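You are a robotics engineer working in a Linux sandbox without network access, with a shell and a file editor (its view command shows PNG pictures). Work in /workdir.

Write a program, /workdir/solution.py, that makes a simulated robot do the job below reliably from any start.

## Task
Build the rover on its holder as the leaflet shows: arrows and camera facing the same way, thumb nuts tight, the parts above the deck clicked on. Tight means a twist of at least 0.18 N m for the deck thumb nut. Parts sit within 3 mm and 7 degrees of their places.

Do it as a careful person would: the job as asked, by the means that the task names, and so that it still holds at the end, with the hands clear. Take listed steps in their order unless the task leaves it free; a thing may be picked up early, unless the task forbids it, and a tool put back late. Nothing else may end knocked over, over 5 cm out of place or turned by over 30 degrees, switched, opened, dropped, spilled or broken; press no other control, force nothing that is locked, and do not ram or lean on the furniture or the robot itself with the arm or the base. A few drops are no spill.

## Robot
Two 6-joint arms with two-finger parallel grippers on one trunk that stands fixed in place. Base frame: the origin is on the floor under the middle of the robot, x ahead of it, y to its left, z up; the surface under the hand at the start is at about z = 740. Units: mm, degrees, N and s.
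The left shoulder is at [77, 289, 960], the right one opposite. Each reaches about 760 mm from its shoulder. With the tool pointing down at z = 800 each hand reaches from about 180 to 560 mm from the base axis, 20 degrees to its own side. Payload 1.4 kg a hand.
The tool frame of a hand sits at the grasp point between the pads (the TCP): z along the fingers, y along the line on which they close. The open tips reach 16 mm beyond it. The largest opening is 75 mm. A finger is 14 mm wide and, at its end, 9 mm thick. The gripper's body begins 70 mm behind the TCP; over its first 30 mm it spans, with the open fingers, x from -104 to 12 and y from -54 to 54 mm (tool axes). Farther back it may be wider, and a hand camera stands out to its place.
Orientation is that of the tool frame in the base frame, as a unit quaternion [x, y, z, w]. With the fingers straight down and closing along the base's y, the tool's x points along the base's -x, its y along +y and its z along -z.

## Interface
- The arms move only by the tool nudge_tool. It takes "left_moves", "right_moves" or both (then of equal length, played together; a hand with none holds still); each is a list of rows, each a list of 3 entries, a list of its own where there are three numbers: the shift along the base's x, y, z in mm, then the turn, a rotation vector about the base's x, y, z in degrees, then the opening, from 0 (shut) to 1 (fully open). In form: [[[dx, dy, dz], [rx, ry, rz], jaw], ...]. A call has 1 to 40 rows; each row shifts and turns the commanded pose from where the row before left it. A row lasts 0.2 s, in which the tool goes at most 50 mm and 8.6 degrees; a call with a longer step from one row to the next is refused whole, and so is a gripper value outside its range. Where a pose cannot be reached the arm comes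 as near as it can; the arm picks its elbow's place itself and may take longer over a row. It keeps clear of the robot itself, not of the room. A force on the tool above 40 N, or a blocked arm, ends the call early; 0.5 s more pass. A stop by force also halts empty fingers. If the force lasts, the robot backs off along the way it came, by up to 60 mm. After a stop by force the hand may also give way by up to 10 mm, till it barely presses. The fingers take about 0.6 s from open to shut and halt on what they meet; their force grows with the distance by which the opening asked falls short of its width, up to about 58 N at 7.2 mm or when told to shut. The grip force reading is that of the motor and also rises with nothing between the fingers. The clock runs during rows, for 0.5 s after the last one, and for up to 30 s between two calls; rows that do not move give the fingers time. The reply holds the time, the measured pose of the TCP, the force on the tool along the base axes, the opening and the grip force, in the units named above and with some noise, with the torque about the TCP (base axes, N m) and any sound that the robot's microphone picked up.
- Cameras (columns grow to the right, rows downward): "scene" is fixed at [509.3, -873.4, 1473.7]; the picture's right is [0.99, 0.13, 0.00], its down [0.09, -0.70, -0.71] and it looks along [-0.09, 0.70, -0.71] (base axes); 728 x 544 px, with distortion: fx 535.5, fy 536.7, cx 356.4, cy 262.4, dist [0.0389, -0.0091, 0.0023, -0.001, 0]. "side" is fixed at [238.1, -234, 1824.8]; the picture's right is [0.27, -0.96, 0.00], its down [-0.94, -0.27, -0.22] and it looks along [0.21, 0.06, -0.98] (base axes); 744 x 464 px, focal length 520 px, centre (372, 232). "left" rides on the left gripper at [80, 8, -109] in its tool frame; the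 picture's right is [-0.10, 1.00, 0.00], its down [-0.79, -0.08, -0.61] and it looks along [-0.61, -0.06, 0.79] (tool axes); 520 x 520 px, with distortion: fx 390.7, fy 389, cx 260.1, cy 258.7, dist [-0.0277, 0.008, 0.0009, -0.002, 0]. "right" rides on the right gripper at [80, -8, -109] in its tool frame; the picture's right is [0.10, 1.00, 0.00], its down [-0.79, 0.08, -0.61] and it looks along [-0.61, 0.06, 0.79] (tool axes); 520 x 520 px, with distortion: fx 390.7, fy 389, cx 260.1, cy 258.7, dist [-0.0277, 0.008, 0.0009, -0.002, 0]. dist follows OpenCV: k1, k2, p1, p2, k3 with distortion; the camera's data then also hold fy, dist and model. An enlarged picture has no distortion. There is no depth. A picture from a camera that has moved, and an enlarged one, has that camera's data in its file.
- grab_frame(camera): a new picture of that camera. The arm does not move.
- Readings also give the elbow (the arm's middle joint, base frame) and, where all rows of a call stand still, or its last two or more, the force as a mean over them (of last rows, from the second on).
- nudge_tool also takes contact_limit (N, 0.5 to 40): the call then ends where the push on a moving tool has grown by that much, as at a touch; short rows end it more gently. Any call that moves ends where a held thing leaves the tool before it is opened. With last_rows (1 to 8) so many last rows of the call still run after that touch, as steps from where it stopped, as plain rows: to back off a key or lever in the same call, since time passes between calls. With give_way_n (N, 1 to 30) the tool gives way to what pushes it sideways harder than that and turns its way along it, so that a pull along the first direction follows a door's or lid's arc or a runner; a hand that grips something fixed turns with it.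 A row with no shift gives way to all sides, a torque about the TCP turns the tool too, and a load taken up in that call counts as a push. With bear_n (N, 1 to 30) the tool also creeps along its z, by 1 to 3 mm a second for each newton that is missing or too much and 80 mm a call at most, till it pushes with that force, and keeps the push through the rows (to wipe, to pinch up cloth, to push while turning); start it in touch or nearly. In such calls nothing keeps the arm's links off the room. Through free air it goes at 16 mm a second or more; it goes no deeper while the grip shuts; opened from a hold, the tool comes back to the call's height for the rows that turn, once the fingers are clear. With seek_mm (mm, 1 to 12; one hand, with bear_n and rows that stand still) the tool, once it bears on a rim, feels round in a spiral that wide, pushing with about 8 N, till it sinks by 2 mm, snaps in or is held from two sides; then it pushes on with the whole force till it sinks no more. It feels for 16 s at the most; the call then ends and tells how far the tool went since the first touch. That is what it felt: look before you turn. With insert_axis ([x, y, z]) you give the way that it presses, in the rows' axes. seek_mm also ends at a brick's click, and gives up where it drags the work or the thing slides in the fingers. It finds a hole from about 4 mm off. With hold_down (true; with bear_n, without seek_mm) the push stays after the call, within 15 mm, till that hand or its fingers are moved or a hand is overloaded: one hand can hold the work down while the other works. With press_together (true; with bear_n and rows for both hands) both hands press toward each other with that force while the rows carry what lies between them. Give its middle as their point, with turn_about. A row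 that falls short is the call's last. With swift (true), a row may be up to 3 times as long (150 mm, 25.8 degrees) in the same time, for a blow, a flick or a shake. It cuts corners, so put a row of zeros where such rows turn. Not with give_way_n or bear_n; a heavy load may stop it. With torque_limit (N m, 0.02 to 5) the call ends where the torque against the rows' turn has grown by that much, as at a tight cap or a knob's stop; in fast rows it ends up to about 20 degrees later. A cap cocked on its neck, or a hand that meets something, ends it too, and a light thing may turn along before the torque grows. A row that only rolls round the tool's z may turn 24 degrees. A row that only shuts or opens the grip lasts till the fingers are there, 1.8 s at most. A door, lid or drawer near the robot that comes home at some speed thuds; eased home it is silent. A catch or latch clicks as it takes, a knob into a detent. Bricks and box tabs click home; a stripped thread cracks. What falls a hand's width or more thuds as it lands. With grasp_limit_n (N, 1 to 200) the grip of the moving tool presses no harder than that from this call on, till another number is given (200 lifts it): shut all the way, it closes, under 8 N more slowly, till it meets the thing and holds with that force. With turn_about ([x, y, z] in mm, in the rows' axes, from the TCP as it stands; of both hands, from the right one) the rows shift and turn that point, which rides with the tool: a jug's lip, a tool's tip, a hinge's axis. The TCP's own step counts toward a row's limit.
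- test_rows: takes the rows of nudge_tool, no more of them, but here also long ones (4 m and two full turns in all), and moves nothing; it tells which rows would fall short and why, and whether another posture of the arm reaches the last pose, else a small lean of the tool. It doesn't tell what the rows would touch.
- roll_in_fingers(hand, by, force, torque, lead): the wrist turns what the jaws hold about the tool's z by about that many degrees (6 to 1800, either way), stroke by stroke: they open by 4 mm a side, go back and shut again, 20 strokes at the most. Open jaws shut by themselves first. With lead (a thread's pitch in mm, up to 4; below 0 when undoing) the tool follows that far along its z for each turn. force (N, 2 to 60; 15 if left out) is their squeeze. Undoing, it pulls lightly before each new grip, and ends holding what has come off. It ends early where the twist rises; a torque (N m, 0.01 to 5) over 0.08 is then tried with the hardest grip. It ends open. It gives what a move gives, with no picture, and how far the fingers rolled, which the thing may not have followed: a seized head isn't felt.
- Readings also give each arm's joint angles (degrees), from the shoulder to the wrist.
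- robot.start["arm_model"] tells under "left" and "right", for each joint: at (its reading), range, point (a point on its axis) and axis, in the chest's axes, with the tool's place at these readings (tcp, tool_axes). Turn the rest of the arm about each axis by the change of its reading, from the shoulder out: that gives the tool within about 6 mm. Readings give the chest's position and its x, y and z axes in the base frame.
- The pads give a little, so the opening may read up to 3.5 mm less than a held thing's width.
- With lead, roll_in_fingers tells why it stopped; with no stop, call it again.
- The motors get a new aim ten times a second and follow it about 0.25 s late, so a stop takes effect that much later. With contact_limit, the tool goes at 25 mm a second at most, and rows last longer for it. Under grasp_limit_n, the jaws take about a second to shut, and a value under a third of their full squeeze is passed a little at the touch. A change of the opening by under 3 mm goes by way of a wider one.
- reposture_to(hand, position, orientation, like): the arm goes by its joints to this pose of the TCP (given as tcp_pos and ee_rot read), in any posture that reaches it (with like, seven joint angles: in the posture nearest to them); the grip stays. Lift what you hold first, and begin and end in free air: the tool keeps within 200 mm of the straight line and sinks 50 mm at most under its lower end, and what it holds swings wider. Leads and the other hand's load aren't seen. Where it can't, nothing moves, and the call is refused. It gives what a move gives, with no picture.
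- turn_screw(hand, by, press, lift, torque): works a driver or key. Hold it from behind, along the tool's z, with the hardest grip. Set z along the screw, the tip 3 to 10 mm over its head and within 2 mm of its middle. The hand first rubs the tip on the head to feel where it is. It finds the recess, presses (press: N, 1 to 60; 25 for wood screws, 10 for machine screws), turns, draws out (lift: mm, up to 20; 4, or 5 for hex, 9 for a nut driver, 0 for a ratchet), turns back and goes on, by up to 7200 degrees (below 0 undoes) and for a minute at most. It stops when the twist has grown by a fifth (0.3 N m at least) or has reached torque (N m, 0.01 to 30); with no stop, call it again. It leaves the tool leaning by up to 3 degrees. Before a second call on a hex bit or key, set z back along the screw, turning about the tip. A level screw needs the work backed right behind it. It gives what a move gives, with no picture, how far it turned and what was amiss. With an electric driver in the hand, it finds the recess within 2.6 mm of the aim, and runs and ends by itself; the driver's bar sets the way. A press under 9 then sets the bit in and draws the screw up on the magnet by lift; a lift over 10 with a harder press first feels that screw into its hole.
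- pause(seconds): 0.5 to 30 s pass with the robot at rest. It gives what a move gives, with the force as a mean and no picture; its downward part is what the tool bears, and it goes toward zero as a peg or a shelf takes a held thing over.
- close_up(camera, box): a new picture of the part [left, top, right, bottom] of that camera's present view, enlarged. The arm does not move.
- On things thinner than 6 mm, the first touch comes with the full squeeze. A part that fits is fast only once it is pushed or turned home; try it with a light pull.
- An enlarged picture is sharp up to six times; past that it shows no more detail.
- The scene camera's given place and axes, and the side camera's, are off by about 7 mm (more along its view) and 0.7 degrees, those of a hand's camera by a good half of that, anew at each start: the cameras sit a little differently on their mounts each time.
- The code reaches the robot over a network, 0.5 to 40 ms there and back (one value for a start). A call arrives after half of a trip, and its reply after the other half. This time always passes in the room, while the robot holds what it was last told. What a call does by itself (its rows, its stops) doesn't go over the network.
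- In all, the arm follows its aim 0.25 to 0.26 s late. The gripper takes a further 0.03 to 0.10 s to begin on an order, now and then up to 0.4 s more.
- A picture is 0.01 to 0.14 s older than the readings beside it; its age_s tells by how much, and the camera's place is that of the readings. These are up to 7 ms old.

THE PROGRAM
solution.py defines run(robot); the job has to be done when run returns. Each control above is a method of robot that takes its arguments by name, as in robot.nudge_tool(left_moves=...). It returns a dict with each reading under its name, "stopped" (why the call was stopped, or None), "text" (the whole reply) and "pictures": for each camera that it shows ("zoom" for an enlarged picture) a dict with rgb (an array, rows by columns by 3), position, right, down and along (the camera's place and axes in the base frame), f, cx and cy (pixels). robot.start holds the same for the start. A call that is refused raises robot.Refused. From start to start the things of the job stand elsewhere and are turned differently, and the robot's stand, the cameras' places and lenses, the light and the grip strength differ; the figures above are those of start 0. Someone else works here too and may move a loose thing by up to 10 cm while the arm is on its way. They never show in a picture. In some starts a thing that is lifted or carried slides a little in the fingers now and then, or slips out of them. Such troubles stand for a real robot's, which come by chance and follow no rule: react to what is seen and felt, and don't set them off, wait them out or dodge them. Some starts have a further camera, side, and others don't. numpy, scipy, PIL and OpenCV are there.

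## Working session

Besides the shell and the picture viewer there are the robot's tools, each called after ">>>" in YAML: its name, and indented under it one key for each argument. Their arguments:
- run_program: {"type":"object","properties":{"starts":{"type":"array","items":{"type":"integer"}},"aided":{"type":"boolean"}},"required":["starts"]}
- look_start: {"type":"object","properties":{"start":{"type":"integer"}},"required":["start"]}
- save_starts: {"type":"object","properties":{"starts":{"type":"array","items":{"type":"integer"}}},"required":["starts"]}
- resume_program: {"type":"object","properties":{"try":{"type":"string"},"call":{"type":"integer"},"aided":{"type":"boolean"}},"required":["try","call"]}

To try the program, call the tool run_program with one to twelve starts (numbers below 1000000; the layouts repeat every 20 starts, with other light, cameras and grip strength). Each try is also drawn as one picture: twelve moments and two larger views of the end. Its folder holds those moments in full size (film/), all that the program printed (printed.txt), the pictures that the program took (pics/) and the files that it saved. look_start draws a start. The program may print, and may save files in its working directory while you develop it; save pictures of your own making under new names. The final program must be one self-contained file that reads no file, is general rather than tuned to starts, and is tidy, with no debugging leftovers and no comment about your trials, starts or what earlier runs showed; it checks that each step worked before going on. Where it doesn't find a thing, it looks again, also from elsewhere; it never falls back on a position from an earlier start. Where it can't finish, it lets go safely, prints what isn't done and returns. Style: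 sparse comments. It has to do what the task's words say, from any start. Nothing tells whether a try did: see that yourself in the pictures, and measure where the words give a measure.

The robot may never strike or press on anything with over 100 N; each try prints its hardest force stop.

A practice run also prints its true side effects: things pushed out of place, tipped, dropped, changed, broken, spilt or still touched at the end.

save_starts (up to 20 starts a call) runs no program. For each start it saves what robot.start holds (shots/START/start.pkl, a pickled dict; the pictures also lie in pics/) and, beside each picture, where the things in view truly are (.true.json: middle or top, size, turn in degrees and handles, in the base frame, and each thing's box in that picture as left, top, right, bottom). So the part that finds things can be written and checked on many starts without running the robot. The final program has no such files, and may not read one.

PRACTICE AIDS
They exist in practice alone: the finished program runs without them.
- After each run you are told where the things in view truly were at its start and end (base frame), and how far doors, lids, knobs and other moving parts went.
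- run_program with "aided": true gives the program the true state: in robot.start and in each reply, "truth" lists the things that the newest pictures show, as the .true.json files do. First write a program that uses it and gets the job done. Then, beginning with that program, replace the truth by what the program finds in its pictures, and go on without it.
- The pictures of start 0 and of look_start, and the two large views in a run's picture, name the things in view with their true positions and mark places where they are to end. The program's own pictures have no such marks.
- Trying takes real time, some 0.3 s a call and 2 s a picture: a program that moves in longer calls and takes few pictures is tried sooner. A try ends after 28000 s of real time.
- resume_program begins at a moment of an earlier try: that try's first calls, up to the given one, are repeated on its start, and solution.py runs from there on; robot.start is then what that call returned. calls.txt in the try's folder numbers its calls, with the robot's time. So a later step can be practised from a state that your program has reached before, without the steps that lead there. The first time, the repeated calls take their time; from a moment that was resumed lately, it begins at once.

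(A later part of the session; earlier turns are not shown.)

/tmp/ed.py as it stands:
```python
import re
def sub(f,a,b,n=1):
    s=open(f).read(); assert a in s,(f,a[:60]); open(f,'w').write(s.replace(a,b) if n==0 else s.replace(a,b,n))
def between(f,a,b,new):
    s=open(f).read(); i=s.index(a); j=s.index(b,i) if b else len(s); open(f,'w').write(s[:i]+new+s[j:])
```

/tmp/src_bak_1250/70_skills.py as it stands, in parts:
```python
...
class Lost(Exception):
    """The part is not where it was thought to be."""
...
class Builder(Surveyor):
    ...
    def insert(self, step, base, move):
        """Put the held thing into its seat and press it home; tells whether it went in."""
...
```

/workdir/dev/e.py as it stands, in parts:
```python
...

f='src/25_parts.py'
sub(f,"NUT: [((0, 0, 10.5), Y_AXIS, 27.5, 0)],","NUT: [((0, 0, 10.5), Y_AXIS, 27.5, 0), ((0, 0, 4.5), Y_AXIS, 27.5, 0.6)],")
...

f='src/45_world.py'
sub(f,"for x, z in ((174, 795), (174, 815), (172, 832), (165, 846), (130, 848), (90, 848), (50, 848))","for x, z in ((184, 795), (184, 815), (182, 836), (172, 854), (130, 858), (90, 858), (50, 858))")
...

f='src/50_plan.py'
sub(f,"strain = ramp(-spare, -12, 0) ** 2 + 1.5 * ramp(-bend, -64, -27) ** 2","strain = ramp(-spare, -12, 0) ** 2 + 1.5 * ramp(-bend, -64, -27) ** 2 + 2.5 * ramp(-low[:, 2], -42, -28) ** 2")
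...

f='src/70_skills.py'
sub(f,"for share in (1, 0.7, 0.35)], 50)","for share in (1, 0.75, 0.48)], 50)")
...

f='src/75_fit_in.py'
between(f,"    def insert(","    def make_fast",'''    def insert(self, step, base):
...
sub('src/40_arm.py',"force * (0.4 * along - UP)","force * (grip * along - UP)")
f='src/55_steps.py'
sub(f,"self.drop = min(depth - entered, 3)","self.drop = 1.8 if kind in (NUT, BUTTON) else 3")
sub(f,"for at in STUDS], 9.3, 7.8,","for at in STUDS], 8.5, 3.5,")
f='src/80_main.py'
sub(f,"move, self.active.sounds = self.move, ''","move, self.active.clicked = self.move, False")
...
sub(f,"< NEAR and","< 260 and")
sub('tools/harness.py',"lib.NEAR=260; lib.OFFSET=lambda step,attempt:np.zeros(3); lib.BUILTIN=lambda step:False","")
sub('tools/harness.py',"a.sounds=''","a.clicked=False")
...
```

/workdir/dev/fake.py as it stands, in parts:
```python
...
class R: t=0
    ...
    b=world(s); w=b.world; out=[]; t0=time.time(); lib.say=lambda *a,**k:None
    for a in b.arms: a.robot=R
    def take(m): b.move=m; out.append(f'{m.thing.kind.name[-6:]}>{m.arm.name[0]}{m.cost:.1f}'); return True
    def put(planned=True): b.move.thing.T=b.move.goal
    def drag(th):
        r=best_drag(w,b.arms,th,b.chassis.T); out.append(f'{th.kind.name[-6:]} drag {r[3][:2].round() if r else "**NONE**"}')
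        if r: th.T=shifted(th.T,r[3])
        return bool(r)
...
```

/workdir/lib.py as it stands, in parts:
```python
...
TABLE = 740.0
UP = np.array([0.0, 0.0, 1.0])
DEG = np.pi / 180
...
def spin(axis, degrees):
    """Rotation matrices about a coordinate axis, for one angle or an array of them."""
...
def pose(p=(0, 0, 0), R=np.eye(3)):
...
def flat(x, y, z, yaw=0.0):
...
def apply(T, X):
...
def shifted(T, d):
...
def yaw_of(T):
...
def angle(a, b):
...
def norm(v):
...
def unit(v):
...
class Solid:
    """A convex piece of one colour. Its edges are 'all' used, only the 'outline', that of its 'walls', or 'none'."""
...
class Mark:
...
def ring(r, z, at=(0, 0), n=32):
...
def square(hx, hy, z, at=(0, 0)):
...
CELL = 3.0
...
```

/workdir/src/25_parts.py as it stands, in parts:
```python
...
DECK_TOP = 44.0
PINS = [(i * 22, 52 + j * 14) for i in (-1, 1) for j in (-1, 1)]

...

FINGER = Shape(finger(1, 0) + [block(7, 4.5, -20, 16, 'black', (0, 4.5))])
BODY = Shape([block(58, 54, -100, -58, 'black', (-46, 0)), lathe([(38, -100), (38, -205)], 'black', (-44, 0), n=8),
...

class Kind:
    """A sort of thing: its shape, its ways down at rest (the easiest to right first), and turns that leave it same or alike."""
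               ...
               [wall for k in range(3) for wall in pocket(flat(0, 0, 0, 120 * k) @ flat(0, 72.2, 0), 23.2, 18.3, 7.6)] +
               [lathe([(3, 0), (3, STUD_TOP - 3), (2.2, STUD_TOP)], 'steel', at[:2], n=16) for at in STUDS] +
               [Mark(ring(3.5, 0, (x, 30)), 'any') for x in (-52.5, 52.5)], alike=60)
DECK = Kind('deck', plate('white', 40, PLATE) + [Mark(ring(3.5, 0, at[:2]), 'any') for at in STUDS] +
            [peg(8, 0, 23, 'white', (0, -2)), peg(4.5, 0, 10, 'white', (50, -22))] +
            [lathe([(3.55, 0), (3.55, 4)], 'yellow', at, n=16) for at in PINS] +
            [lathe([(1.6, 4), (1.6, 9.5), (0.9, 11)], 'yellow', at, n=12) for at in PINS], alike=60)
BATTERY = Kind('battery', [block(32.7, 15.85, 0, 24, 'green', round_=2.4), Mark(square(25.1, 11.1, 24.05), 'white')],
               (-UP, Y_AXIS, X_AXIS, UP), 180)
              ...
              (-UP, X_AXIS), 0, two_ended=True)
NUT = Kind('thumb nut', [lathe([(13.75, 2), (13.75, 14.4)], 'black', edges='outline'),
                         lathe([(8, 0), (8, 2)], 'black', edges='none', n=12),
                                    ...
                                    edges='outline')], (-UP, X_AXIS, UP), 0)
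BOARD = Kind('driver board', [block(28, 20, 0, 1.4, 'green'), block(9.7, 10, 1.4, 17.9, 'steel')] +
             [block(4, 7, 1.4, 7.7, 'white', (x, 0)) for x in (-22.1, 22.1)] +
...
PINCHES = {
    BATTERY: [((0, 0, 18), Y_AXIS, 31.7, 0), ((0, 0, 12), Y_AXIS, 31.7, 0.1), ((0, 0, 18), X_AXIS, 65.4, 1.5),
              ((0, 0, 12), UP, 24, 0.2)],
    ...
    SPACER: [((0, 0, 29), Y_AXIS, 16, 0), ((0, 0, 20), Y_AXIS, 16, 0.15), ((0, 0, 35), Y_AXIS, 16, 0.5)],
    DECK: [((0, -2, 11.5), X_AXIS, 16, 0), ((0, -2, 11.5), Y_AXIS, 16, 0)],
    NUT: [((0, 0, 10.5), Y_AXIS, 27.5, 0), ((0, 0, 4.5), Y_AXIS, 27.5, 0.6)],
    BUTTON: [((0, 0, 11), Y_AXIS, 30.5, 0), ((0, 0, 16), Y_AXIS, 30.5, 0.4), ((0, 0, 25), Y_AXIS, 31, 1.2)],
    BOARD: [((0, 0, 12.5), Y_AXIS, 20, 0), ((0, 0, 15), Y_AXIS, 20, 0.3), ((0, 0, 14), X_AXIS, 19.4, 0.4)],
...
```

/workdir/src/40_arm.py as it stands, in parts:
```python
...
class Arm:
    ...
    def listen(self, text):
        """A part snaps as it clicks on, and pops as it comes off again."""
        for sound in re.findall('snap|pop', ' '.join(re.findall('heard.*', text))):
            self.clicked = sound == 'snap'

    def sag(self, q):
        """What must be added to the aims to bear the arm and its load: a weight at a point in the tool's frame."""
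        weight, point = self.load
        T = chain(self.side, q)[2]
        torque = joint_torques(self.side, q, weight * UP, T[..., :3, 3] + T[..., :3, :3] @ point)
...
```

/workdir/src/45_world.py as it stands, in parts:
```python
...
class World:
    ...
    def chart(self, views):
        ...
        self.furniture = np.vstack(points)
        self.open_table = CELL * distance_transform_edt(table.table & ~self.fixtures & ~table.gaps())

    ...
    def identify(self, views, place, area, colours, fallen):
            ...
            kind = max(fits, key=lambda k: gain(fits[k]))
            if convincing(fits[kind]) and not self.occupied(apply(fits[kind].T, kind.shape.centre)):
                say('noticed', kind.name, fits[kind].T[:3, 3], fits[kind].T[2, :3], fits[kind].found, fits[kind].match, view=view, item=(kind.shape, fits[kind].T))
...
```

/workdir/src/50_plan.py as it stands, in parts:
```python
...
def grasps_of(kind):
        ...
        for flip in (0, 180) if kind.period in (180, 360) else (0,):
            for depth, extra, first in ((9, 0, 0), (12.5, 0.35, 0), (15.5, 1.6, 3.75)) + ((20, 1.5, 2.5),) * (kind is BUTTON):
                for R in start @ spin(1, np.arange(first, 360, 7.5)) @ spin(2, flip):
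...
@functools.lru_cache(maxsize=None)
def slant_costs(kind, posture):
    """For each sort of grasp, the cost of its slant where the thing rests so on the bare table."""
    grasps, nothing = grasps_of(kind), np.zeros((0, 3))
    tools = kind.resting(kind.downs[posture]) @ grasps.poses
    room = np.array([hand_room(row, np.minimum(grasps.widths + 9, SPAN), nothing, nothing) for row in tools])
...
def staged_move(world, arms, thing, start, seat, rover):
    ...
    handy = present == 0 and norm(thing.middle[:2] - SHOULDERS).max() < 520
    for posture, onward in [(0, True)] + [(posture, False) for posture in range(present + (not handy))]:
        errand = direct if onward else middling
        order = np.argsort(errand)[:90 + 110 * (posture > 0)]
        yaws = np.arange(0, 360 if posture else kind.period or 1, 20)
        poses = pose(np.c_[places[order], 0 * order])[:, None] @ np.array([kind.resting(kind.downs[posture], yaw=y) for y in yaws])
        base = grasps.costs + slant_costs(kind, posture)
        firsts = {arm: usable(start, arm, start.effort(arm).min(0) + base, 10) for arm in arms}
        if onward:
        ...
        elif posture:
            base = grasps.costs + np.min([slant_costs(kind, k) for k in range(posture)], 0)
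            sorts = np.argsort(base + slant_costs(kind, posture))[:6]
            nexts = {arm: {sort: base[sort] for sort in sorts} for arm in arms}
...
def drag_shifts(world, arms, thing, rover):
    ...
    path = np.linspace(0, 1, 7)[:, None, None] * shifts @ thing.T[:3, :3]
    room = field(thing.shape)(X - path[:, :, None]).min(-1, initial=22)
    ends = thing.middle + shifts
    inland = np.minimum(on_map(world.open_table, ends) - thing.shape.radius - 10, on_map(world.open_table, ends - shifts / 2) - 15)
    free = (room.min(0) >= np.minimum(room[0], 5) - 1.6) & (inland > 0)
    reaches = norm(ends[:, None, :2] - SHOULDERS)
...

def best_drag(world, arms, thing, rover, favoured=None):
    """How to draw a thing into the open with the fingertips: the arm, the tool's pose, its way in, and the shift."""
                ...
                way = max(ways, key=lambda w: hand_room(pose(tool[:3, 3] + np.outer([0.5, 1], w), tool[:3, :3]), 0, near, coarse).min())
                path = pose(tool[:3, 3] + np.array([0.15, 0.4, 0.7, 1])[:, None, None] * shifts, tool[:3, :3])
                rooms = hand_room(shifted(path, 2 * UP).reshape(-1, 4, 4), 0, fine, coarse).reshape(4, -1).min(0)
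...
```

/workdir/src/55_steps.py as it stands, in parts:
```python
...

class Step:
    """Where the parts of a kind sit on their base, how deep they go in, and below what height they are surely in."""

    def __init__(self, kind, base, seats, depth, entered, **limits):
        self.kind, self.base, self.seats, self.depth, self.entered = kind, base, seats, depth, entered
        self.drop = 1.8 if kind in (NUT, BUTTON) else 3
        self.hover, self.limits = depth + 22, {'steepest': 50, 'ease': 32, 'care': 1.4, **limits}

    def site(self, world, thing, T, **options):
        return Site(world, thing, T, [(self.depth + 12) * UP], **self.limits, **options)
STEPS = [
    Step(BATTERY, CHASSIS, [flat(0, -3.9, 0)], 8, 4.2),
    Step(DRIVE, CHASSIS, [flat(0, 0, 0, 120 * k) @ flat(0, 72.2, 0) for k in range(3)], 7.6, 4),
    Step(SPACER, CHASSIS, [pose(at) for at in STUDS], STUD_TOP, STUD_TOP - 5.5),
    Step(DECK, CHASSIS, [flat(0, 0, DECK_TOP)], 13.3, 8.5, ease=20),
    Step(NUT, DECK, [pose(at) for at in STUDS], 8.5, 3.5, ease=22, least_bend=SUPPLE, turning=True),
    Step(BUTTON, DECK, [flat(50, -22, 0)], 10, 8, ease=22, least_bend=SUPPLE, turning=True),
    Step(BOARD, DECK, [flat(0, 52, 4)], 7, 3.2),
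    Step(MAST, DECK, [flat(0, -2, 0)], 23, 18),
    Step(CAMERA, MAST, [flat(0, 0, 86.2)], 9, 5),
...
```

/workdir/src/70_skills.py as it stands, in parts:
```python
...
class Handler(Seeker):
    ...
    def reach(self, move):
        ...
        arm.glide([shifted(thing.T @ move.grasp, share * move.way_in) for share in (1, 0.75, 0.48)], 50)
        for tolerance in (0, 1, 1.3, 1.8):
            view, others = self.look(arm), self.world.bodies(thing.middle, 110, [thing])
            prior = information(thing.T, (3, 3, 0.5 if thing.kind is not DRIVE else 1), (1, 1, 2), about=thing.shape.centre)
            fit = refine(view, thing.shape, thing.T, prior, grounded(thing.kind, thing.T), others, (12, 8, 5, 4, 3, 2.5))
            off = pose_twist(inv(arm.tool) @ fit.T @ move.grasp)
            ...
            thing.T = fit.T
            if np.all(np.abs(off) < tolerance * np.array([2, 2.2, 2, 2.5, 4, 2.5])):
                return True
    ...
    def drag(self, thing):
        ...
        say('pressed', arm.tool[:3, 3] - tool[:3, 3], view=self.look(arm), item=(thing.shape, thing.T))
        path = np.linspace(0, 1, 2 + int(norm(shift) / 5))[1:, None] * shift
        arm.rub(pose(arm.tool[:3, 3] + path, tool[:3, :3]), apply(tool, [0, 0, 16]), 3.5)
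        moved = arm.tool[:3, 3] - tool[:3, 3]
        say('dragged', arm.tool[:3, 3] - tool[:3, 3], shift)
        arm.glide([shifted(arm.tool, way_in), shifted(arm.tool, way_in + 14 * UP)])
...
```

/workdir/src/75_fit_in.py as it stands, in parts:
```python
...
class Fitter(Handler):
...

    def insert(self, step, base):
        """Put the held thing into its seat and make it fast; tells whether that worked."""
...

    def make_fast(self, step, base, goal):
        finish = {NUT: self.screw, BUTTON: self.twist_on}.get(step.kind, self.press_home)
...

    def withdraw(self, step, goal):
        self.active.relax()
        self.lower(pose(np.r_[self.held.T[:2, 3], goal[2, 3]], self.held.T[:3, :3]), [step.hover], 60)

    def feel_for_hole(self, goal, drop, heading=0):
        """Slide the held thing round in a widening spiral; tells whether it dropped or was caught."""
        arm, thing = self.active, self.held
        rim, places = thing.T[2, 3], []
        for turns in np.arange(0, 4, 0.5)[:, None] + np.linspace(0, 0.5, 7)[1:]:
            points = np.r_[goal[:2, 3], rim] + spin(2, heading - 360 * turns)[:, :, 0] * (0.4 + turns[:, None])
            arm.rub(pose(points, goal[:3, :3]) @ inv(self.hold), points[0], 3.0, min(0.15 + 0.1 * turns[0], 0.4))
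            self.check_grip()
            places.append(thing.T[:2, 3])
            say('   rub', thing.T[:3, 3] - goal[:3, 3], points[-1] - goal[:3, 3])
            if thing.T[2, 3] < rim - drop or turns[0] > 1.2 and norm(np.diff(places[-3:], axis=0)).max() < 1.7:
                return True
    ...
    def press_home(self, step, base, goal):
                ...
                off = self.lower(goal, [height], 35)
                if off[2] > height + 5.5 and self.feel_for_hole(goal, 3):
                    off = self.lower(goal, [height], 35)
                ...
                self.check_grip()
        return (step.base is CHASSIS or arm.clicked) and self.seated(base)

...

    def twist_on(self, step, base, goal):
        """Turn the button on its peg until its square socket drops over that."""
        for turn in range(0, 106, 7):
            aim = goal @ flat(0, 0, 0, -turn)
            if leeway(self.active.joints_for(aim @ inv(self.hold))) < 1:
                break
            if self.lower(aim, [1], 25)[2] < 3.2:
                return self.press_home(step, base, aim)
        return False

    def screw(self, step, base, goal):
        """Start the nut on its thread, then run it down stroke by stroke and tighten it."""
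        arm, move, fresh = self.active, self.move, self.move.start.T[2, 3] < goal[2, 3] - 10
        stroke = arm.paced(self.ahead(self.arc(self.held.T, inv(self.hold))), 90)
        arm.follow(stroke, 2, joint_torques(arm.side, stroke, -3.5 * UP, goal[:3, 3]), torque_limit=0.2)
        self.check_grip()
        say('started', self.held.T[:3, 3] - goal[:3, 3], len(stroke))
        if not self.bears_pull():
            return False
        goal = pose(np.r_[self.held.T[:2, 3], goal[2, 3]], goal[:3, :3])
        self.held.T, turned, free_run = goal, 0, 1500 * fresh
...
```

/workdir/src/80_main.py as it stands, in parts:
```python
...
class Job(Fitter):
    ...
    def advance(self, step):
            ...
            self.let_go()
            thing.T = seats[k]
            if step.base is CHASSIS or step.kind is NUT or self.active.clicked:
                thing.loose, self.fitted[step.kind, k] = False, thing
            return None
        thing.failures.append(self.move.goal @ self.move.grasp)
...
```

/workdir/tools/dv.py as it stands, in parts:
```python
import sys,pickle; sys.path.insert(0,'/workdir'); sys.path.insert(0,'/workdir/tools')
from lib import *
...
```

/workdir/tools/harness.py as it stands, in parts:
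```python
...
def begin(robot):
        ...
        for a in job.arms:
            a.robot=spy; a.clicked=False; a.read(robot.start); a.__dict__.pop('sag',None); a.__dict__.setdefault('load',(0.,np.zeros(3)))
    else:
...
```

```bash
cd /workdir && cp -r src /tmp/src_037 && cat > /tmp/e1.py <<'E'
import sys; sys.path.insert(0,'/workdir/tools')
from ed import *
f='src/25_parts.py'
sub(f,"PINS = [(i * 22","MAST_PEG, BUTTON_PEG = (0, -4), (49.7, -22.3)\nPINS = [(i * 22")
sub(f,"[peg(8, 0, 23, 'white', (0, -2)), peg(4.5, 0, 10, 'white', (50, -22))]","[peg(8, 0, 23, 'white', MAST_PEG), peg(4.5, 0, 10, 'white', BUTTON_PEG)]")
sub(f,"DECK: [((0, -2, 11.5), X_AXIS, 16, 0), ((0, -2, 11.5), Y_AXIS, 16, 0)]","DECK: [((*MAST_PEG, 11.5), X_AXIS, 16, 0), ((*MAST_PEG, 11.5), Y_AXIS, 16, 0)]")
between(f,"NUT = Kind(","BOARD = Kind(","""NUT = Kind('thumb nut', [lathe([(13.6, 3.1), (13.6, 13.65), (12.85, 14.4)], 'black', edges='outline'),
                         lathe([(8, 0), (8, 3.1)], 'black', edges='none', n=12),
                         Mark(ring(4.75, 14.45), 'yellow'), Mark(ring(3.05, 14.45), 'any')], (-UP, X_AXIS, UP), 0)
BUTTON = Kind('stop button', [lathe([(14.6, 0), (14.6, 15.9)], 'yellow'),
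                              lathe([(15.3, 20.3), (15.3, 26.1), (12.9, 28.3), (6.1, 30.1), (1, 30.5)], 'red', edges='outline')],
              (-UP, X_AXIS, UP), 0)
""")
sub(f,"BUTTON: [((0, 0, 11), Y_AXIS, 30.5, 0), ((0, 0, 16), Y_AXIS, 30.5, 0.4), ((0, 0, 25), Y_AXIS, 31, 1.2)]","BUTTON: [((0, 0, 11), Y_AXIS, 29.6, 0), ((0, 0, 16), Y_AXIS, 29.6, 0.4), ((0, 0, 25), Y_AXIS, 30, 1.2)]")
between(f,"FINGER = Shape(","class Kind","""FINGER = Shape([Solid([[x, y, z] for z, back, thickness in ((16, -7, 9), (-58.5, -78, 27)) for x in (back, 7) for y in (0, thickness)],
                      'black')])
BODY = Shape([block(58, 54, -100, -58, 'black', (-46, 0)), lathe([(38, -100), (38, -205)], 'black', (-44, 0), n=8),
              block(40, 14, -116, -100, 'black', (25, 0)),
              block(11, 19, -22, 3, 'black').moved(pose((80, 0, -109), spin(1, -37.6)))])


""")
f='src/55_steps.py'
sub(f,"[flat(50, -22, 0)]","[flat(*BUTTON_PEG, 0)]")
sub(f,"[flat(0, -2, 0)]","[flat(*MAST_PEG, 0)]")
f='src/50_plan.py'
sub(f,"+ ((20, 1.5, 2.5),) * (kind is BUTTON):","+ ((17, 1.5, 0), (20, 1.7, 2.5)) * (kind is BUTTON):")
# level put-down for a drive
sub(f,'''def slant_costs(kind, posture):
    """For each sort of grasp, the cost of its slant where the thing rests so on the bare table."""
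    grasps, nothing = grasps_of(kind), np.zeros((0, 3))
    tools = kind.resting(kind.downs[posture]) @ grasps.poses''','''def slant_costs(kind, *down):
    """For each sort of grasp, the cost of its slant where the thing rests that way down on the bare table."""
    grasps, nothing = grasps_of(kind), np.zeros((0, 3))
    tools = kind.resting(np.array(down)) @ grasps.poses''')
sub(f,'''    for posture, onward in [(0, True)] + [(posture, False) for posture in range(present + (not handy))]:
''','''    stages = [(0, kind.downs[0], True)] + [(k, kind.downs[k], False) for k in range(present + (not handy))]
    for posture, down, onward in stages + [(0, -UP, False)] * (kind is DRIVE and present == 0):
''')
sub(f,"np.array([kind.resting(kind.downs[posture], yaw=y) for y in yaws])","np.array([kind.resting(down, yaw=yaw) for yaw in yaws])")
sub(f,"base = grasps.costs + slant_costs(kind, posture)\n","base = grasps.costs + slant_costs(kind, *down)\n")
sub(f,"np.min([slant_costs(kind, k) for k in range(posture)], 0)","np.min([slant_costs(kind, *easier) for easier in kind.downs[:posture]], 0)")
sub(f,"np.argsort(base + slant_costs(kind, posture))","np.argsort(base + slant_costs(kind, *down))")
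# drags
sub(f,'''    room = field(thing.shape)(X - path[:, :, None]).min(-1, initial=22)
''','''    gaps = field(thing.shape)(X - path[:, :, None])
    room, meeting = gaps.min(-1, initial=22), np.diff((gaps < 1).sum(-1), axis=0).max(0) > 2
''')
sub(f,"- 1.6) & (inland > 0)","- 1.6) & (inland > 0) & ~meeting")
sub(f,'''def best_drag(''','''def drag_path(arm, tool, shifts, shares):
    """The tool's poses at some shares of each shift; a hand that is stretched out rises as it comes in."""
    tip = apply(tool, [0, 0, 16])
    outward = unit((tip - arm.home[:3, 3]) * [1, 1, 0])
    leans = np.clip(-0.25 * shifts @ outward, 0, max(65 - angle(tool[:3, 2], outward), 0))
    turns = Rotation.from_rotvec(np.outer(np.outer(shares, leans), np.cross(UP, outward)) * DEG).as_matrix()
    return pose(tip + np.multiply.outer(shares, shifts), turns.reshape(len(shares), -1, 3, 3)) @ shifted(tool, -tip)


def best_drag(''')
sub(f,"path = pose(tool[:3, 3] + np.array([0.15, 0.4, 0.7, 1])[:, None, None] * shifts, tool[:3, :3])","path = drag_path(arm, tool, shifts, [0.15, 0.4, 0.7, 1])")
f='src/70_skills.py'
between(f,"        path = np.linspace(0, 1, 2 + int(norm(shift) / 5))","        say('dragged'","""        path = drag_path(arm, arm.tool, shift[None], np.linspace(0, 1, 2 + int(norm(shift) / 5))[1:])[:, 0]
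        arm.rub(path, apply(path, [[0, 0, 16]])[:, 0], 3.5)
        moved = apply(arm.tool, [0, 0, 16]) - apply(tool, [0, 0, 16])
""")
sub(f,"say('dragged', arm.tool[:3, 3] - tool[:3, 3], shift)","say('dragged', moved, shift)")
f='src/45_world.py'
sub(f,"""        self.open_table = CELL * distance_transform_edt(table.table & ~self.fixtures & ~table.gaps())""","""        aloof = np.all([norm(GRID - t.T[:2, 3]) > 175 for t in self.things if t.kind in (CHASSIS, DECK)], 0)
        self.open_table = CELL * distance_transform_edt(table.table & ~self.fixtures & ~(table.gaps() & aloof))""")
sub(f,"""            if convincing(fits[kind]) and not self.occupied""","""            unlikely = kind is NUT and abs(fits[kind].T[2, 2]) < 0.7 and fits[kind].found < 0.8
            if convincing(fits[kind]) and not unlikely and not self.occupied""")
E
python3 /tmp/e1.py && tools/build.sh; ls /tmp/w*.pkl | wc -l; (./py dev/fake.py 0 1 2 3 4 5 6 7 8 9 > /tmp/f1.txt 2>&1 &) ; sleep 2; timeout 500 python3 -c "
import sys,runpy; sys.path[:0]=['/workdir','/workdir/tools']; sys.argv=['x']+[str(k) for k in range(10,20)]; runpy.run_path('dev/fake.py',run_name='__main__')" > /tmp/f2.txt 2>&1; cat /tmp/f1.txt /tmp/f2.txt
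```

```text
9
0 18 15s  board>r2.7; | 6s |;  drive c6.5; mb nut c4.6
1 19 14s | 0s |; mb nut c5.2
2 21 10s  board>r3.0; | 1s |
3 19 16s | 0s |; button c7.6
4 17 12s | 1s |;  drive c5.3; mb nut c5.4
5 19 10s | 0s |;  drive c5.8
6 19 16s  board>r3.4; | 1s |;  drive c5.3
7 19 12s | 0s |;  drive drag [-69.  40.];  drive c5.9
8 18 16s | 0s |
9 24 15s | 1s |;  drive c7.5;  drive c5.4;  board c4.9
10 23 20s | 4s |; mb nut drag [-77.  21.]; mb nut c5.8; mast c5.6
11 21 17s  board drag [-21. -77.]; | 3s |
12 20 18s  board drag [-40.  69.];  board>r2.9; | 8s |; camera c6.0
13 20 10s | 0s |;  drive c5.3;  drive c4.6
14 20 14s mb nut>r1.2; | 4s |;  drive c8.7
15 17 14s | 0s |
16 19 11s | 0s |
17 19 12s mb nut drag [-77.  21.]; | 4s |; mb nut c5.6
18 20 21s  board drag [ 21. -77.];  board>r1.1; | 5s |; spacer c5.0
19 20 16s  board drag [-77.  21.]; | 2s |; button drag [-69. -40.];  board c5.0
```

```bash
cd /workdir && python3 - <<'E'
import sys; sys.path.insert(0,'/workdir/tools')
from ed import *
sub('dev/fake.py',"    def drag(th):\n","    def drag(th):\n        if th.kind is BUTTON: return False\n")
sub('dev/fake.py',"    for a in b.arms: a.robot=R\n","    for a in b.arms: a.robot=R\n    short={k.name:n-len(w.loose(k)) for k,n in KIT.items() if n!=len(w.loose(k))}\n    if short: out.append(str(short))\n    if s==6: print([t.middle for t in w.loose(NUT)],b.chassis.T[:3,3])\n")
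E
./py dev/fake.py 6 19 3
```

```text
[array([393.41, -55.54, 747.22]), array([398.09, 152.43, 747.21]), array([ 350.61, -138.28,  747.2 ])] [ 465.95 -171.14  770.  ]
6 19 22s  board>r3.4; | 6s |;  drive c5.3
19 20 17s  board drag [-77.  21.]; | 2s |; mast>r1.3;  board c5.0
3 19 18s | 0s |; button c7.6
```

```bash
cd /workdir && python3 - <<'E'
import glob,re
for d in sorted(glob.glob('runs/037_start*'))+sorted(glob.glob('runs/036_start*'))[:5]:
    on=False; out=[]
    for l in open(d+'/say.txt'):
        w=l.split()
        if len(w)>2 and w[1]=='==': on=w[2]=='stop'
        if not on or len(w)<2: continue
        if w[1]=='at' and w[2]!='grasp':
            v=[float(x) for x in re.search(r'\[(.*)\]',l).group(1).split()]; out.append(f'{v[2]:.1f}/{v[5]:.1f}')
        elif w[1]=='rub': out.append('r')
        elif w[1]=='base': out.append('|')
        elif 'snap' in l: out.append('SNAP')
    print(d[-3:],' '.join(out)[:420])
E
```

```text
143 | |
146 
147 -0.4/0.1 | 5.5/0.1 -1.1/-0.3 SNAP |
150 
151 1.3/-0.2 | 8.1/0.2 r r r r 7.9/-0.5 7.5/-0.3 7.6/-0.3 7.4/-0.1 7.0/-0.0 7.0/-0.1 7.0/0.2 6.6/-0.0 6.8/-0.1 6.6/-0.1 6.5/-0.3 6.6/0.0 6.3/-0.2 6.1/0.0 5.4/-0.3 2.4/-0.1 SNAP |
152 | 6.4/0.4 6.1/-0.0 5.9/-0.1 6.1/-0.3 6.1/0.1 5.6/0.2 5.8/0.2 4.8/0.2 2.0/0.3 SNAP | | | | | | |
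153 -0.0/0.2 | 6.0/0.1 5.6/-0.2 6.0/-0.0 6.3/-0.1 6.1/0.1 6.3/0.1 6.3/-0.1 6.3/-0.0 6.2/0.0 6.1/0.1 6.2/-0.2 5.7/-0.1 5.2/-0.1 5.1/0.0 4.2/1.0 4.2/3.3 3.6/3.9 17.0/1.1 | 8.1/0.6 r r r 0.4/0.0 SNAP |
157 | 6.2/0.2 5.9/0.1 6.1/-0.1 6.0/-0.2 5.9/-0.0 5.8/-0.1 6.1/-0.0 5.9/-0.1 6.3/0.1 6.0/-0.2 6.0/-0.3 6.1/-0.0 6.0/-0.2 6.0/0.2 6.2/-0.0 6.0/0.1 6.0/-0.0 31.7/-0.1 | 6.8/0.1 6.5/-0.0 6.9/-0.3 6.7/-0.1 6.8/-0.3 6.9/-0.3 6.6/-0.2 6.6/0.1 6.9/-0.3 6.7/-0.2 6.8/-0.1 6.9/0.0 7.0/0.1 7.0/-0.1 6.9/0.0 6.9/0.1 6.6/-0.0 32.7/0.1 | 6.4/0.4 5.9/-0.1 6.3/-0.1 6.5/-0.0 6.4/-0.2 6.4/-0.4 6.4/-0.1 6.4/-0.6 6.4/-0.2 6.3/0.0 6.3/-0.2 6.3
158 | 7.3/0.1 7.0/-0.5 7.5/-0.3 7.6/-0.0 6.9/-0.2 6.8/-0.2 7.1/-0.3 7.2/-0.2 7.3/-0.2 7.3/-0.4 6.9/-0.3 6.8/-0.4 6.5/-0.4 6.7/-0.4 6.4/-0.4 6.1/-0.4 2.6/-0.7 SNAP |
159 | |
120 | 6.2/0.1 5.5/-0.1 5.3/-0.4 4.0/0.0 4.4/-0.2 4.7/-0.1 4.7/-0.3 4.8/0.1 5.2/-0.2 5.1/0.2 5.2/-0.0 4.7/0.0 4.8/-0.1 4.8/-0.0 4.6/-0.1 -0.2/0.1 SNAP | SNAP
121 | 6.2/0.5 5.4/0.1 6.0/-0.2 5.9/0.0 6.0/0.0 5.4/-0.1 1.9/-0.1 SNAP | SNAP
122 1.2/0.2 | 6.5/0.2 6.2/-0.5 6.0/-0.2 6.1/0.0 6.2/0.0 6.3/-0.1 6.1/0.2 6.2/0.0 6.3/0.0 6.0/0.2 5.7/0.3 5.6/-0.1 5.7/0.0 5.6/-0.2 5.4/-0.1 5.0/0.0 1.2/0.1 SNAP | SNAP
124 | 6.6/0.4 6.9/-0.0 6.6/0.2 7.0/-0.2 6.2/0.3 6.6/0.1 6.4/0.1 6.5/0.2 6.2/0.1 6.0/-0.0 2.4/0.2 SNAP | SNAP
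125 | 5.9/0.3 5.8/-0.1 5.5/-0.3 5.6/-0.1 5.4/0.2 5.5/0.2 5.3/-0.1 5.0/0.2 4.9/0.1 5.2/0.2 5.3/0.1 5.3/-0.1 5.3/0.3 5.3/0.1 5.0/0.1 5.3/0.0 5.0/0.2 32.4/-0.2 | 7.3/0.3 6.8/0.1 6.7/-0.3 6.9/-0.5 6.6/-0.5 6.3/-0.1 5.6/0.1 1.1/0.0 SNAP | SNAP
```

```bash
cd /workdir && cat > /tmp/e2.py <<'E'
import sys; sys.path.insert(0,'/workdir/tools')
from ed import *
f='src/25_parts.py'
sub(f,"[block(32.7, 15.85, 0, 24, 'green', round_=2.4), Mark(square(25.1, 11.1, 24.05), 'white')]","[block(33, 16, 0, 24, 'green', round_=2.4), Mark(square(25.3, 11.2, 24.05), 'white')]")
sub(f,"31.7, 0","32, 0",0); sub(f,"65.4, 1.5","66, 1.5")
f='src/55_steps.py'
between(f,"class Step:","    def site","""class Step:
    \"\"\"Where the parts of a kind sit on their base, how deep they go in, and how far they have sunk once they are surely in.\"\"\"

    def __init__(self, kind, base, seats, depth, drop=3.5, **limits):
        self.kind, self.base, self.seats, self.depth, self.entered = kind, base, seats, depth, depth - drop
        self.hover, self.limits = depth + 22, {'steepest': 50, 'ease': 32, 'care': 1.4, **limits}
        self.gauged = kind not in (BATTERY, DRIVE, DECK)

""")
sub(f,"0)], 8, 4.2)","0)], 8)"); sub(f,"7.6, 4)","7.6)"); sub(f,"STUD_TOP, STUD_TOP - 5.5)","STUD_TOP)"); sub(f,"13.3, 8.5, ease","13.3, 4.8, ease")
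sub(f,"8.5, 3.5, ease","9.3, 2, ease"); sub(f,"10, 8, ease","10, 5.5, ease"); sub(f,"7, 3.2)","7)"); sub(f,"23, 18)","23)"); sub(f,"9, 5)","9)")
f='src/75_fit_in.py'
between(f,"    def insert(","    def make_fast","""    def gauge(self, step, goal):
        \"\"\"Set the held thing down beside its hole: the height at which it stops tells how far from the camera it really is.\"\"\"
        arm, site = self.active, self.move.end
        sides = pose(goal[:3, 3] + np.outer([5.5, -5.5], arm.tool[:3, 1] * [1, 1, 0]), goal[:3, :3])
        beside = sides[np.argmax(hand_room(shifted(sides, step.depth * UP) @ inv(self.hold), self.move.width, site.fine, site.coarse))]
        error = step.depth - 0.3 - self.lower(beside, (step.depth + 10, step.depth - 9), 25)[2]
        sight = unit(self.held.T[:3, 3] - (arm.tool @ arm.camera)[:3, 3])
        say('gauge', error, sight)
        if abs(error) < 6:
            self.hold = inv(arm.tool) @ shifted(self.held.T, error * sight * sight[2] / (sight[2] ** 2 + 0.05))
        self.lower(beside, [step.depth + 14], 50)

    def insert(self, step, base):
        \"\"\"Put the held thing into its seat and make it fast; tells whether that worked.\"\"\"
        for count in range(5):
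            goal = self.line_up(step, base)
            if goal is None:
                return False
            self.active.clicked = False
            if step.gauged:
                self.gauge(step, goal)
            if step.kind is BUTTON:
                goal = shifted(goal, spin(2, 137 * count)[:, 0] * min(0.4 * count, 1))
            off = self.lower(goal, (step.depth + 10, step.depth - 7), 25)
            entered = off[2] < step.entered and norm(off[:2]) < 4.5 or step.kind is BUTTON
            if not entered and off[2] < step.depth + 7:
                entered = self.feel_for_hole(goal, step.entered if step.gauged else off[2] - 3, 137 * count) or step.kind is NUT
            if entered and self.make_fast(step, base, goal):
                return True
            self.withdraw(step, goal)
        return False

""")
between(f,"    def withdraw(","        arm, thing = self.active, self.held\n        rim","""    def withdraw(self, step, goal):
        \"\"\"Lift the held thing off its seat, a little at a time; if it sticks, leave it there rather than lift the rover.\"\"\"
        thing = self.held
        while thing.T[2, 3] < goal[2, 3] + step.depth - 1.5:
            if self.bears_pull() and self.bears_pull():
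                self.let_go()
                raise Lost(thing)
        self.active.relax()
        self.lower(pose(np.r_[thing.T[:2, 3], goal[2, 3]], thing.T[:3, :3]), [step.hover], 60)

    def feel_for_hole(self, goal, height, heading=0):
        \"\"\"Slide the held thing round in a widening spiral; tells whether it sank below the height or was caught.\"\"\"
""")
sub(f,"if thing.T[2, 3] < rim - drop or","if thing.T[2, 3] < goal[2, 3] + height or")
sub(f,"self.feel_for_hole(goal, 3):","self.feel_for_hole(goal, off[2] - 3):")
sub(f,"return (step.base is CHASSIS or arm.clicked) and self.seated(base)","return (step.base is CHASSIS or arm.clicked or self.bears_pull()) and self.seated(base)")
between(f,"    def twist_on(","    def screw(","""    def twist_on(self, step, base, goal):
        \"\"\"Turn the button on its peg until its square socket sinks over that; where it catches, ease off and push.\"\"\"
        arm, thing = self.active, self.held
        for turn in range(0, 101, 5):
            aim = goal @ flat(0, 0, 0, -turn)
            if leeway(arm.joints_for(aim @ inv(self.hold))) < 1:
                break
            off = self.lower(aim, [-2], 25)
            wedged = off[5] > 1.3 and turn > 0
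            if off[2] > step.entered and (wedged or off[2] < step.depth - 2.6):
                arm.push(-8 * UP, goal[:3, 3], arm.joints_for(thing.T @ flat(0, 0, 0, 3 * wedged) @ inv(self.hold), arm.strain()))
                self.check_grip()
                say('eased', thing.T[2, 3] - goal[2, 3])
            if thing.T[2, 3] < goal[2, 3] + step.entered:
                return self.press_home(step, base, goal @ flat(0, 0, 0, yaw_of(inv(goal) @ thing.T)))
            if off[5] > 3:
                break
        return False

""")
f='src/80_main.py'
sub(f,"""            thing.T = seats[k]
            if step.base is CHASSIS or step.kind is NUT or self.active.clicked:
                thing.loose, self.fitted[step.kind, k] = False, thing
""","""            thing.T = seats[k]
            if self.active.clicked is not False:
                thing.loose, self.fitted[step.kind, k] = False, thing
""")
f='src/70_skills.py'
sub(f,"for tolerance in (0, 1, 1.3, 1.8):","for tolerance in (0, 1, 1.3, 1.8, 2.3):")
sub(f,"np.array([2, 2.2, 2, 2.5, 4, 2.5])","np.array([2, 2.2, 2, 2.5, 5, 2.5])")
sub(f,"""            prior = information(thing.T, (3, 3, 0.5 if thing.kind is not DRIVE else 1), (1, 1, 2), about=thing.shape.centre)
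""","""            level = ramp(unit(thing.middle - view.T[:3, 3])[2], -0.5, -0.1)
            prior = information(thing.T, (3, 3, 4 * level + (1 if thing.kind is DRIVE else 0.5)), (1, 1, 2), about=thing.shape.centre)
""")
E
python3 /tmp/e2.py; grep -n "clicked" src/*.py
```

```text
src/40_arm.py:94:        self.errors, self.jaw, self.load, self.clicked = Errors(), SPAN, NO_LOAD, False
src/40_arm.py:113:            self.clicked = sound == 'snap'
src/75_fit_in.py:64:            self.active.clicked = False
src/75_fit_in.py:117:            if force < 15 or not arm.clicked:
src/75_fit_in.py:120:        return (step.base is CHASSIS or arm.clicked or self.bears_pull()) and self.seated(base)
src/75_fit_in.py:139:        if self.active.clicked or self.held.kind is SPACER:
src/80_main.py:86:            if self.active.clicked is not False:
src/80_main.py:94:        move, self.active.clicked = self.move, False
```

```bash
cd /workdir && python3 - <<'E'
import sys; sys.path.insert(0,'/workdir/tools')
from ed import *
f='src/40_arm.py'
sub(f,"self.load, self.clicked = Errors(), SPAN, NO_LOAD, False","self.load, self.sound = Errors(), SPAN, NO_LOAD, None")
sub(f,"""        for sound in re.findall('snap|pop', ' '.join(re.findall('heard.*', text))):
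            self.clicked = sound == 'snap'
""","""        for sound in re.findall('snap|pop', ' '.join(re.findall('heard.*', text))):
            self.sound = sound

    @property
    def clicked(self):
        return self.sound == 'snap'
""")
sub('src/75_fit_in.py',"self.active.clicked = False","self.active.sound = None")
sub('src/80_main.py',"if self.active.clicked is not False:","if self.active.sound != 'pop':")
sub('src/80_main.py',"move, self.active.clicked = self.move, False","move, self.active.sound = self.move, None")
sub('tools/harness.py',"a.clicked=False;","a.sound=None;")
E
cat > dev/t1.py <<'E'
from harness import *
for run,ck,kind,rng in (('037_start152',59,BOARD,(60,144)),('037_start146',59,NUT,(60,81))):
    b=load(f'runs/{run}/ck{ck}.pkl'); w=b.world
    w.open_table=CELL*distance_transform_edt((w.open_table>0)|(norm(GRID-b.chassis.T[:2,3])<175))
    for n in sorted(int(f[:-4]) for f in os.listdir(f'runs/{run}/views')):
        if rng[0]<=n<=rng[1]:
            v,_=getview(run,n); w.review(v,[],[kind])
            if len(w.loose(kind))>=KIT[kind]: print(run,'found at',n); break
b=load('runs/037_start143/ck940.pkl'); w=b.world; th=w.loose(BUTTON)[0]; st=STEPS[5]; T=th.T.copy()
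for d in (0,5,10,15,20):
    th.T=shifted(T,d*unit([660,-260,0])); m,k=choose(w,b.arms,st,[th],b.open_seats(st),b.chassis.T)
    print(d,m and (m.cost,angle((th.T@m.grasp)[:3,2],-UP),m.arm.joints_for(th.T@m.grasp),m.way_in))
E
./py dev/t1.py
```

```text
0 (np.float64(8.68200375049831), np.float64(57.229513375307), array([-20.96,  81.79,  34.62,   3.77,  95.92,   2.64]), array([ 0.,  0., 38.]))
5 (np.float64(10.367129941510713), np.float64(57.229513375307), array([-20.96,  85.14,  27.69,   7.33,  95.92,   2.64]), array([ 0.,  0., 38.]))
10 None
15 None
20 None
```

```bash
cd /workdir && cat > dev/t1.py <<'E'
from harness import *
b=load('runs/037_start143/ck940.pkl'); w=b.world; th=w.loose(BUTTON)[0]; st=STEPS[5]; th.T=shifted(th.T,5*unit([660,-260,0]))
s=Site(w,th,th.T,way_out(w,th)); arm=b.arms[1]; e=s.effort(arm); print(th.T[2,:], arm.errors.values[:12])
for k in np.argsort(e.min(0)+s.grasps.costs)[:12]:
    tw=np.argmin(e[:,k]); t=s.tools[tw,k]
    if np.isfinite(e[tw,k]): print(k,round(e[tw,k],2),round(s.grasps.costs[k],2),angle(t[:3,2],-UP).round(1),t[2,3].round(1),arm.rough_joints(t)[2].round(),s.room(arm,t,30)[0], (apply(t,BODY.points)[:,2].min()-TABLE).round(1))
from dv import mont
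ims=[];lab=[]
for run,ck,kind,rng,P in (('037_start152',59,BOARD,(60,144),(575,-81)),('037_start146',59,NUT,(60,81),(345,-146))):
    b=load(f'runs/{run}/ck{ck}.pkl'); w=b.world; print([(d[0].round(),d[1]) for d in w.doubts if norm(d[0]-P)<60])
    w.open_table=CELL*distance_transform_edt((w.open_table>0)|(norm(GRID-b.chassis.T[:2,3])<175)); k=0
    for n in sorted(int(f[:-4]) for f in os.listdir(f'runs/{run}/views')):
        if rng[0]<=n<=rng[1]:
            v,_=getview(run,n); X=np.r_[P,748.]
            if not v.inside(v.project(X),20) or v.hidden(X[None],[(b.chassis.shape,b.chassis.T)])[0] : continue
            sp=[s for s in Map([v],w.parts(),TABLE+12).spots(w.open_table>12) if norm(s[0]-P)<50]
            f=search(v,kind,np.array(P,float),25,w.bodies(X,110),False)
            print(run[-3:],n,int(norm(v.T[:3,3]-X)),[(s[0].round(),s[1],round(s[2][kind.colour],2)) for s in sp],f.T[:3,3].round(),round(f.found,2),round(f.match,2),round(f.seen,2))
            if k<8:
                k+=1; im=v.rgb.copy()
                for p in edge_points(v,kind.shape,f.T,200,w.bodies(X,110))[1]: im[int(p[1]),int(p[0])]=(255,0,255)
                c=v.project(X); h=55*v.scale(X); M=np.array([[130/h,0,130-130/h*c[0]],[0,130/h,130-130/h*c[1]]]); ims.append(cv2.warpAffine(im,M,(260,260))); lab.append(f'{run[-3:]}:{n}')
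mont(ims,'v/a.png',6,labels=lab)
E
./py dev/t1.py
```

```text
[ -0.     0.01   1.   739.8 ] [-2.09 18.94  2.37 -0.04 -0.5  -0.4  -0.    0.13  0.48  1.66 -0.18  1.12]
111 2.33 1.6 63.5 757.7 41.0 -inf -20.3
351 2.31 2.0 63.5 762.7 42.0 -inf -15.3
160 3.01 1.5 59.7 759.4 33.0 -inf -8.6
400 2.91 1.9 59.7 764.4 34.0 -inf -3.6
64 4.54 0.35 59.7 757.1 27.0 -inf -10.8
591 2.29 2.8 63.5 771.7 43.0 -inf -6.3
304 4.45 0.75 59.7 762.1 28.0 -inf -5.8
640 2.78 2.7 59.7 773.4 35.0 -inf 5.4
544 4.12 1.55 59.7 771.1 29.0 -inf 3.2
208 4.42 1.7 57.2 761.6 27.0 -inf 0.5
448 4.36 2.1 57.2 766.6 28.0 -inf 5.5
688 4.21 2.9 57.2 775.6 28.0 2.5 14.5
[]
152 93 375 [(array([575., -99.]), np.float64(450.0), np.float32(0.33))] [560. -93. 740.] 0.74 0.88 0.32
152 95 300 [(array([571., -92.]), np.float64(747.0), np.float32(0.31))] [561. -91. 740.] 0.75 0.94 0.41
152 133 404 [] [559. -93. 740.] 0.9 1.0 0.17
152 135 345 [(array([572., -97.]), np.float64(711.0), np.float32(0.33))] [561. -91. 739.] 0.8 0.84 0.42
152 138 290 [(array([574., -98.]), np.float64(477.0), np.float32(0.36))] [561. -91. 739.] 0.76 0.86 0.34
[]
```

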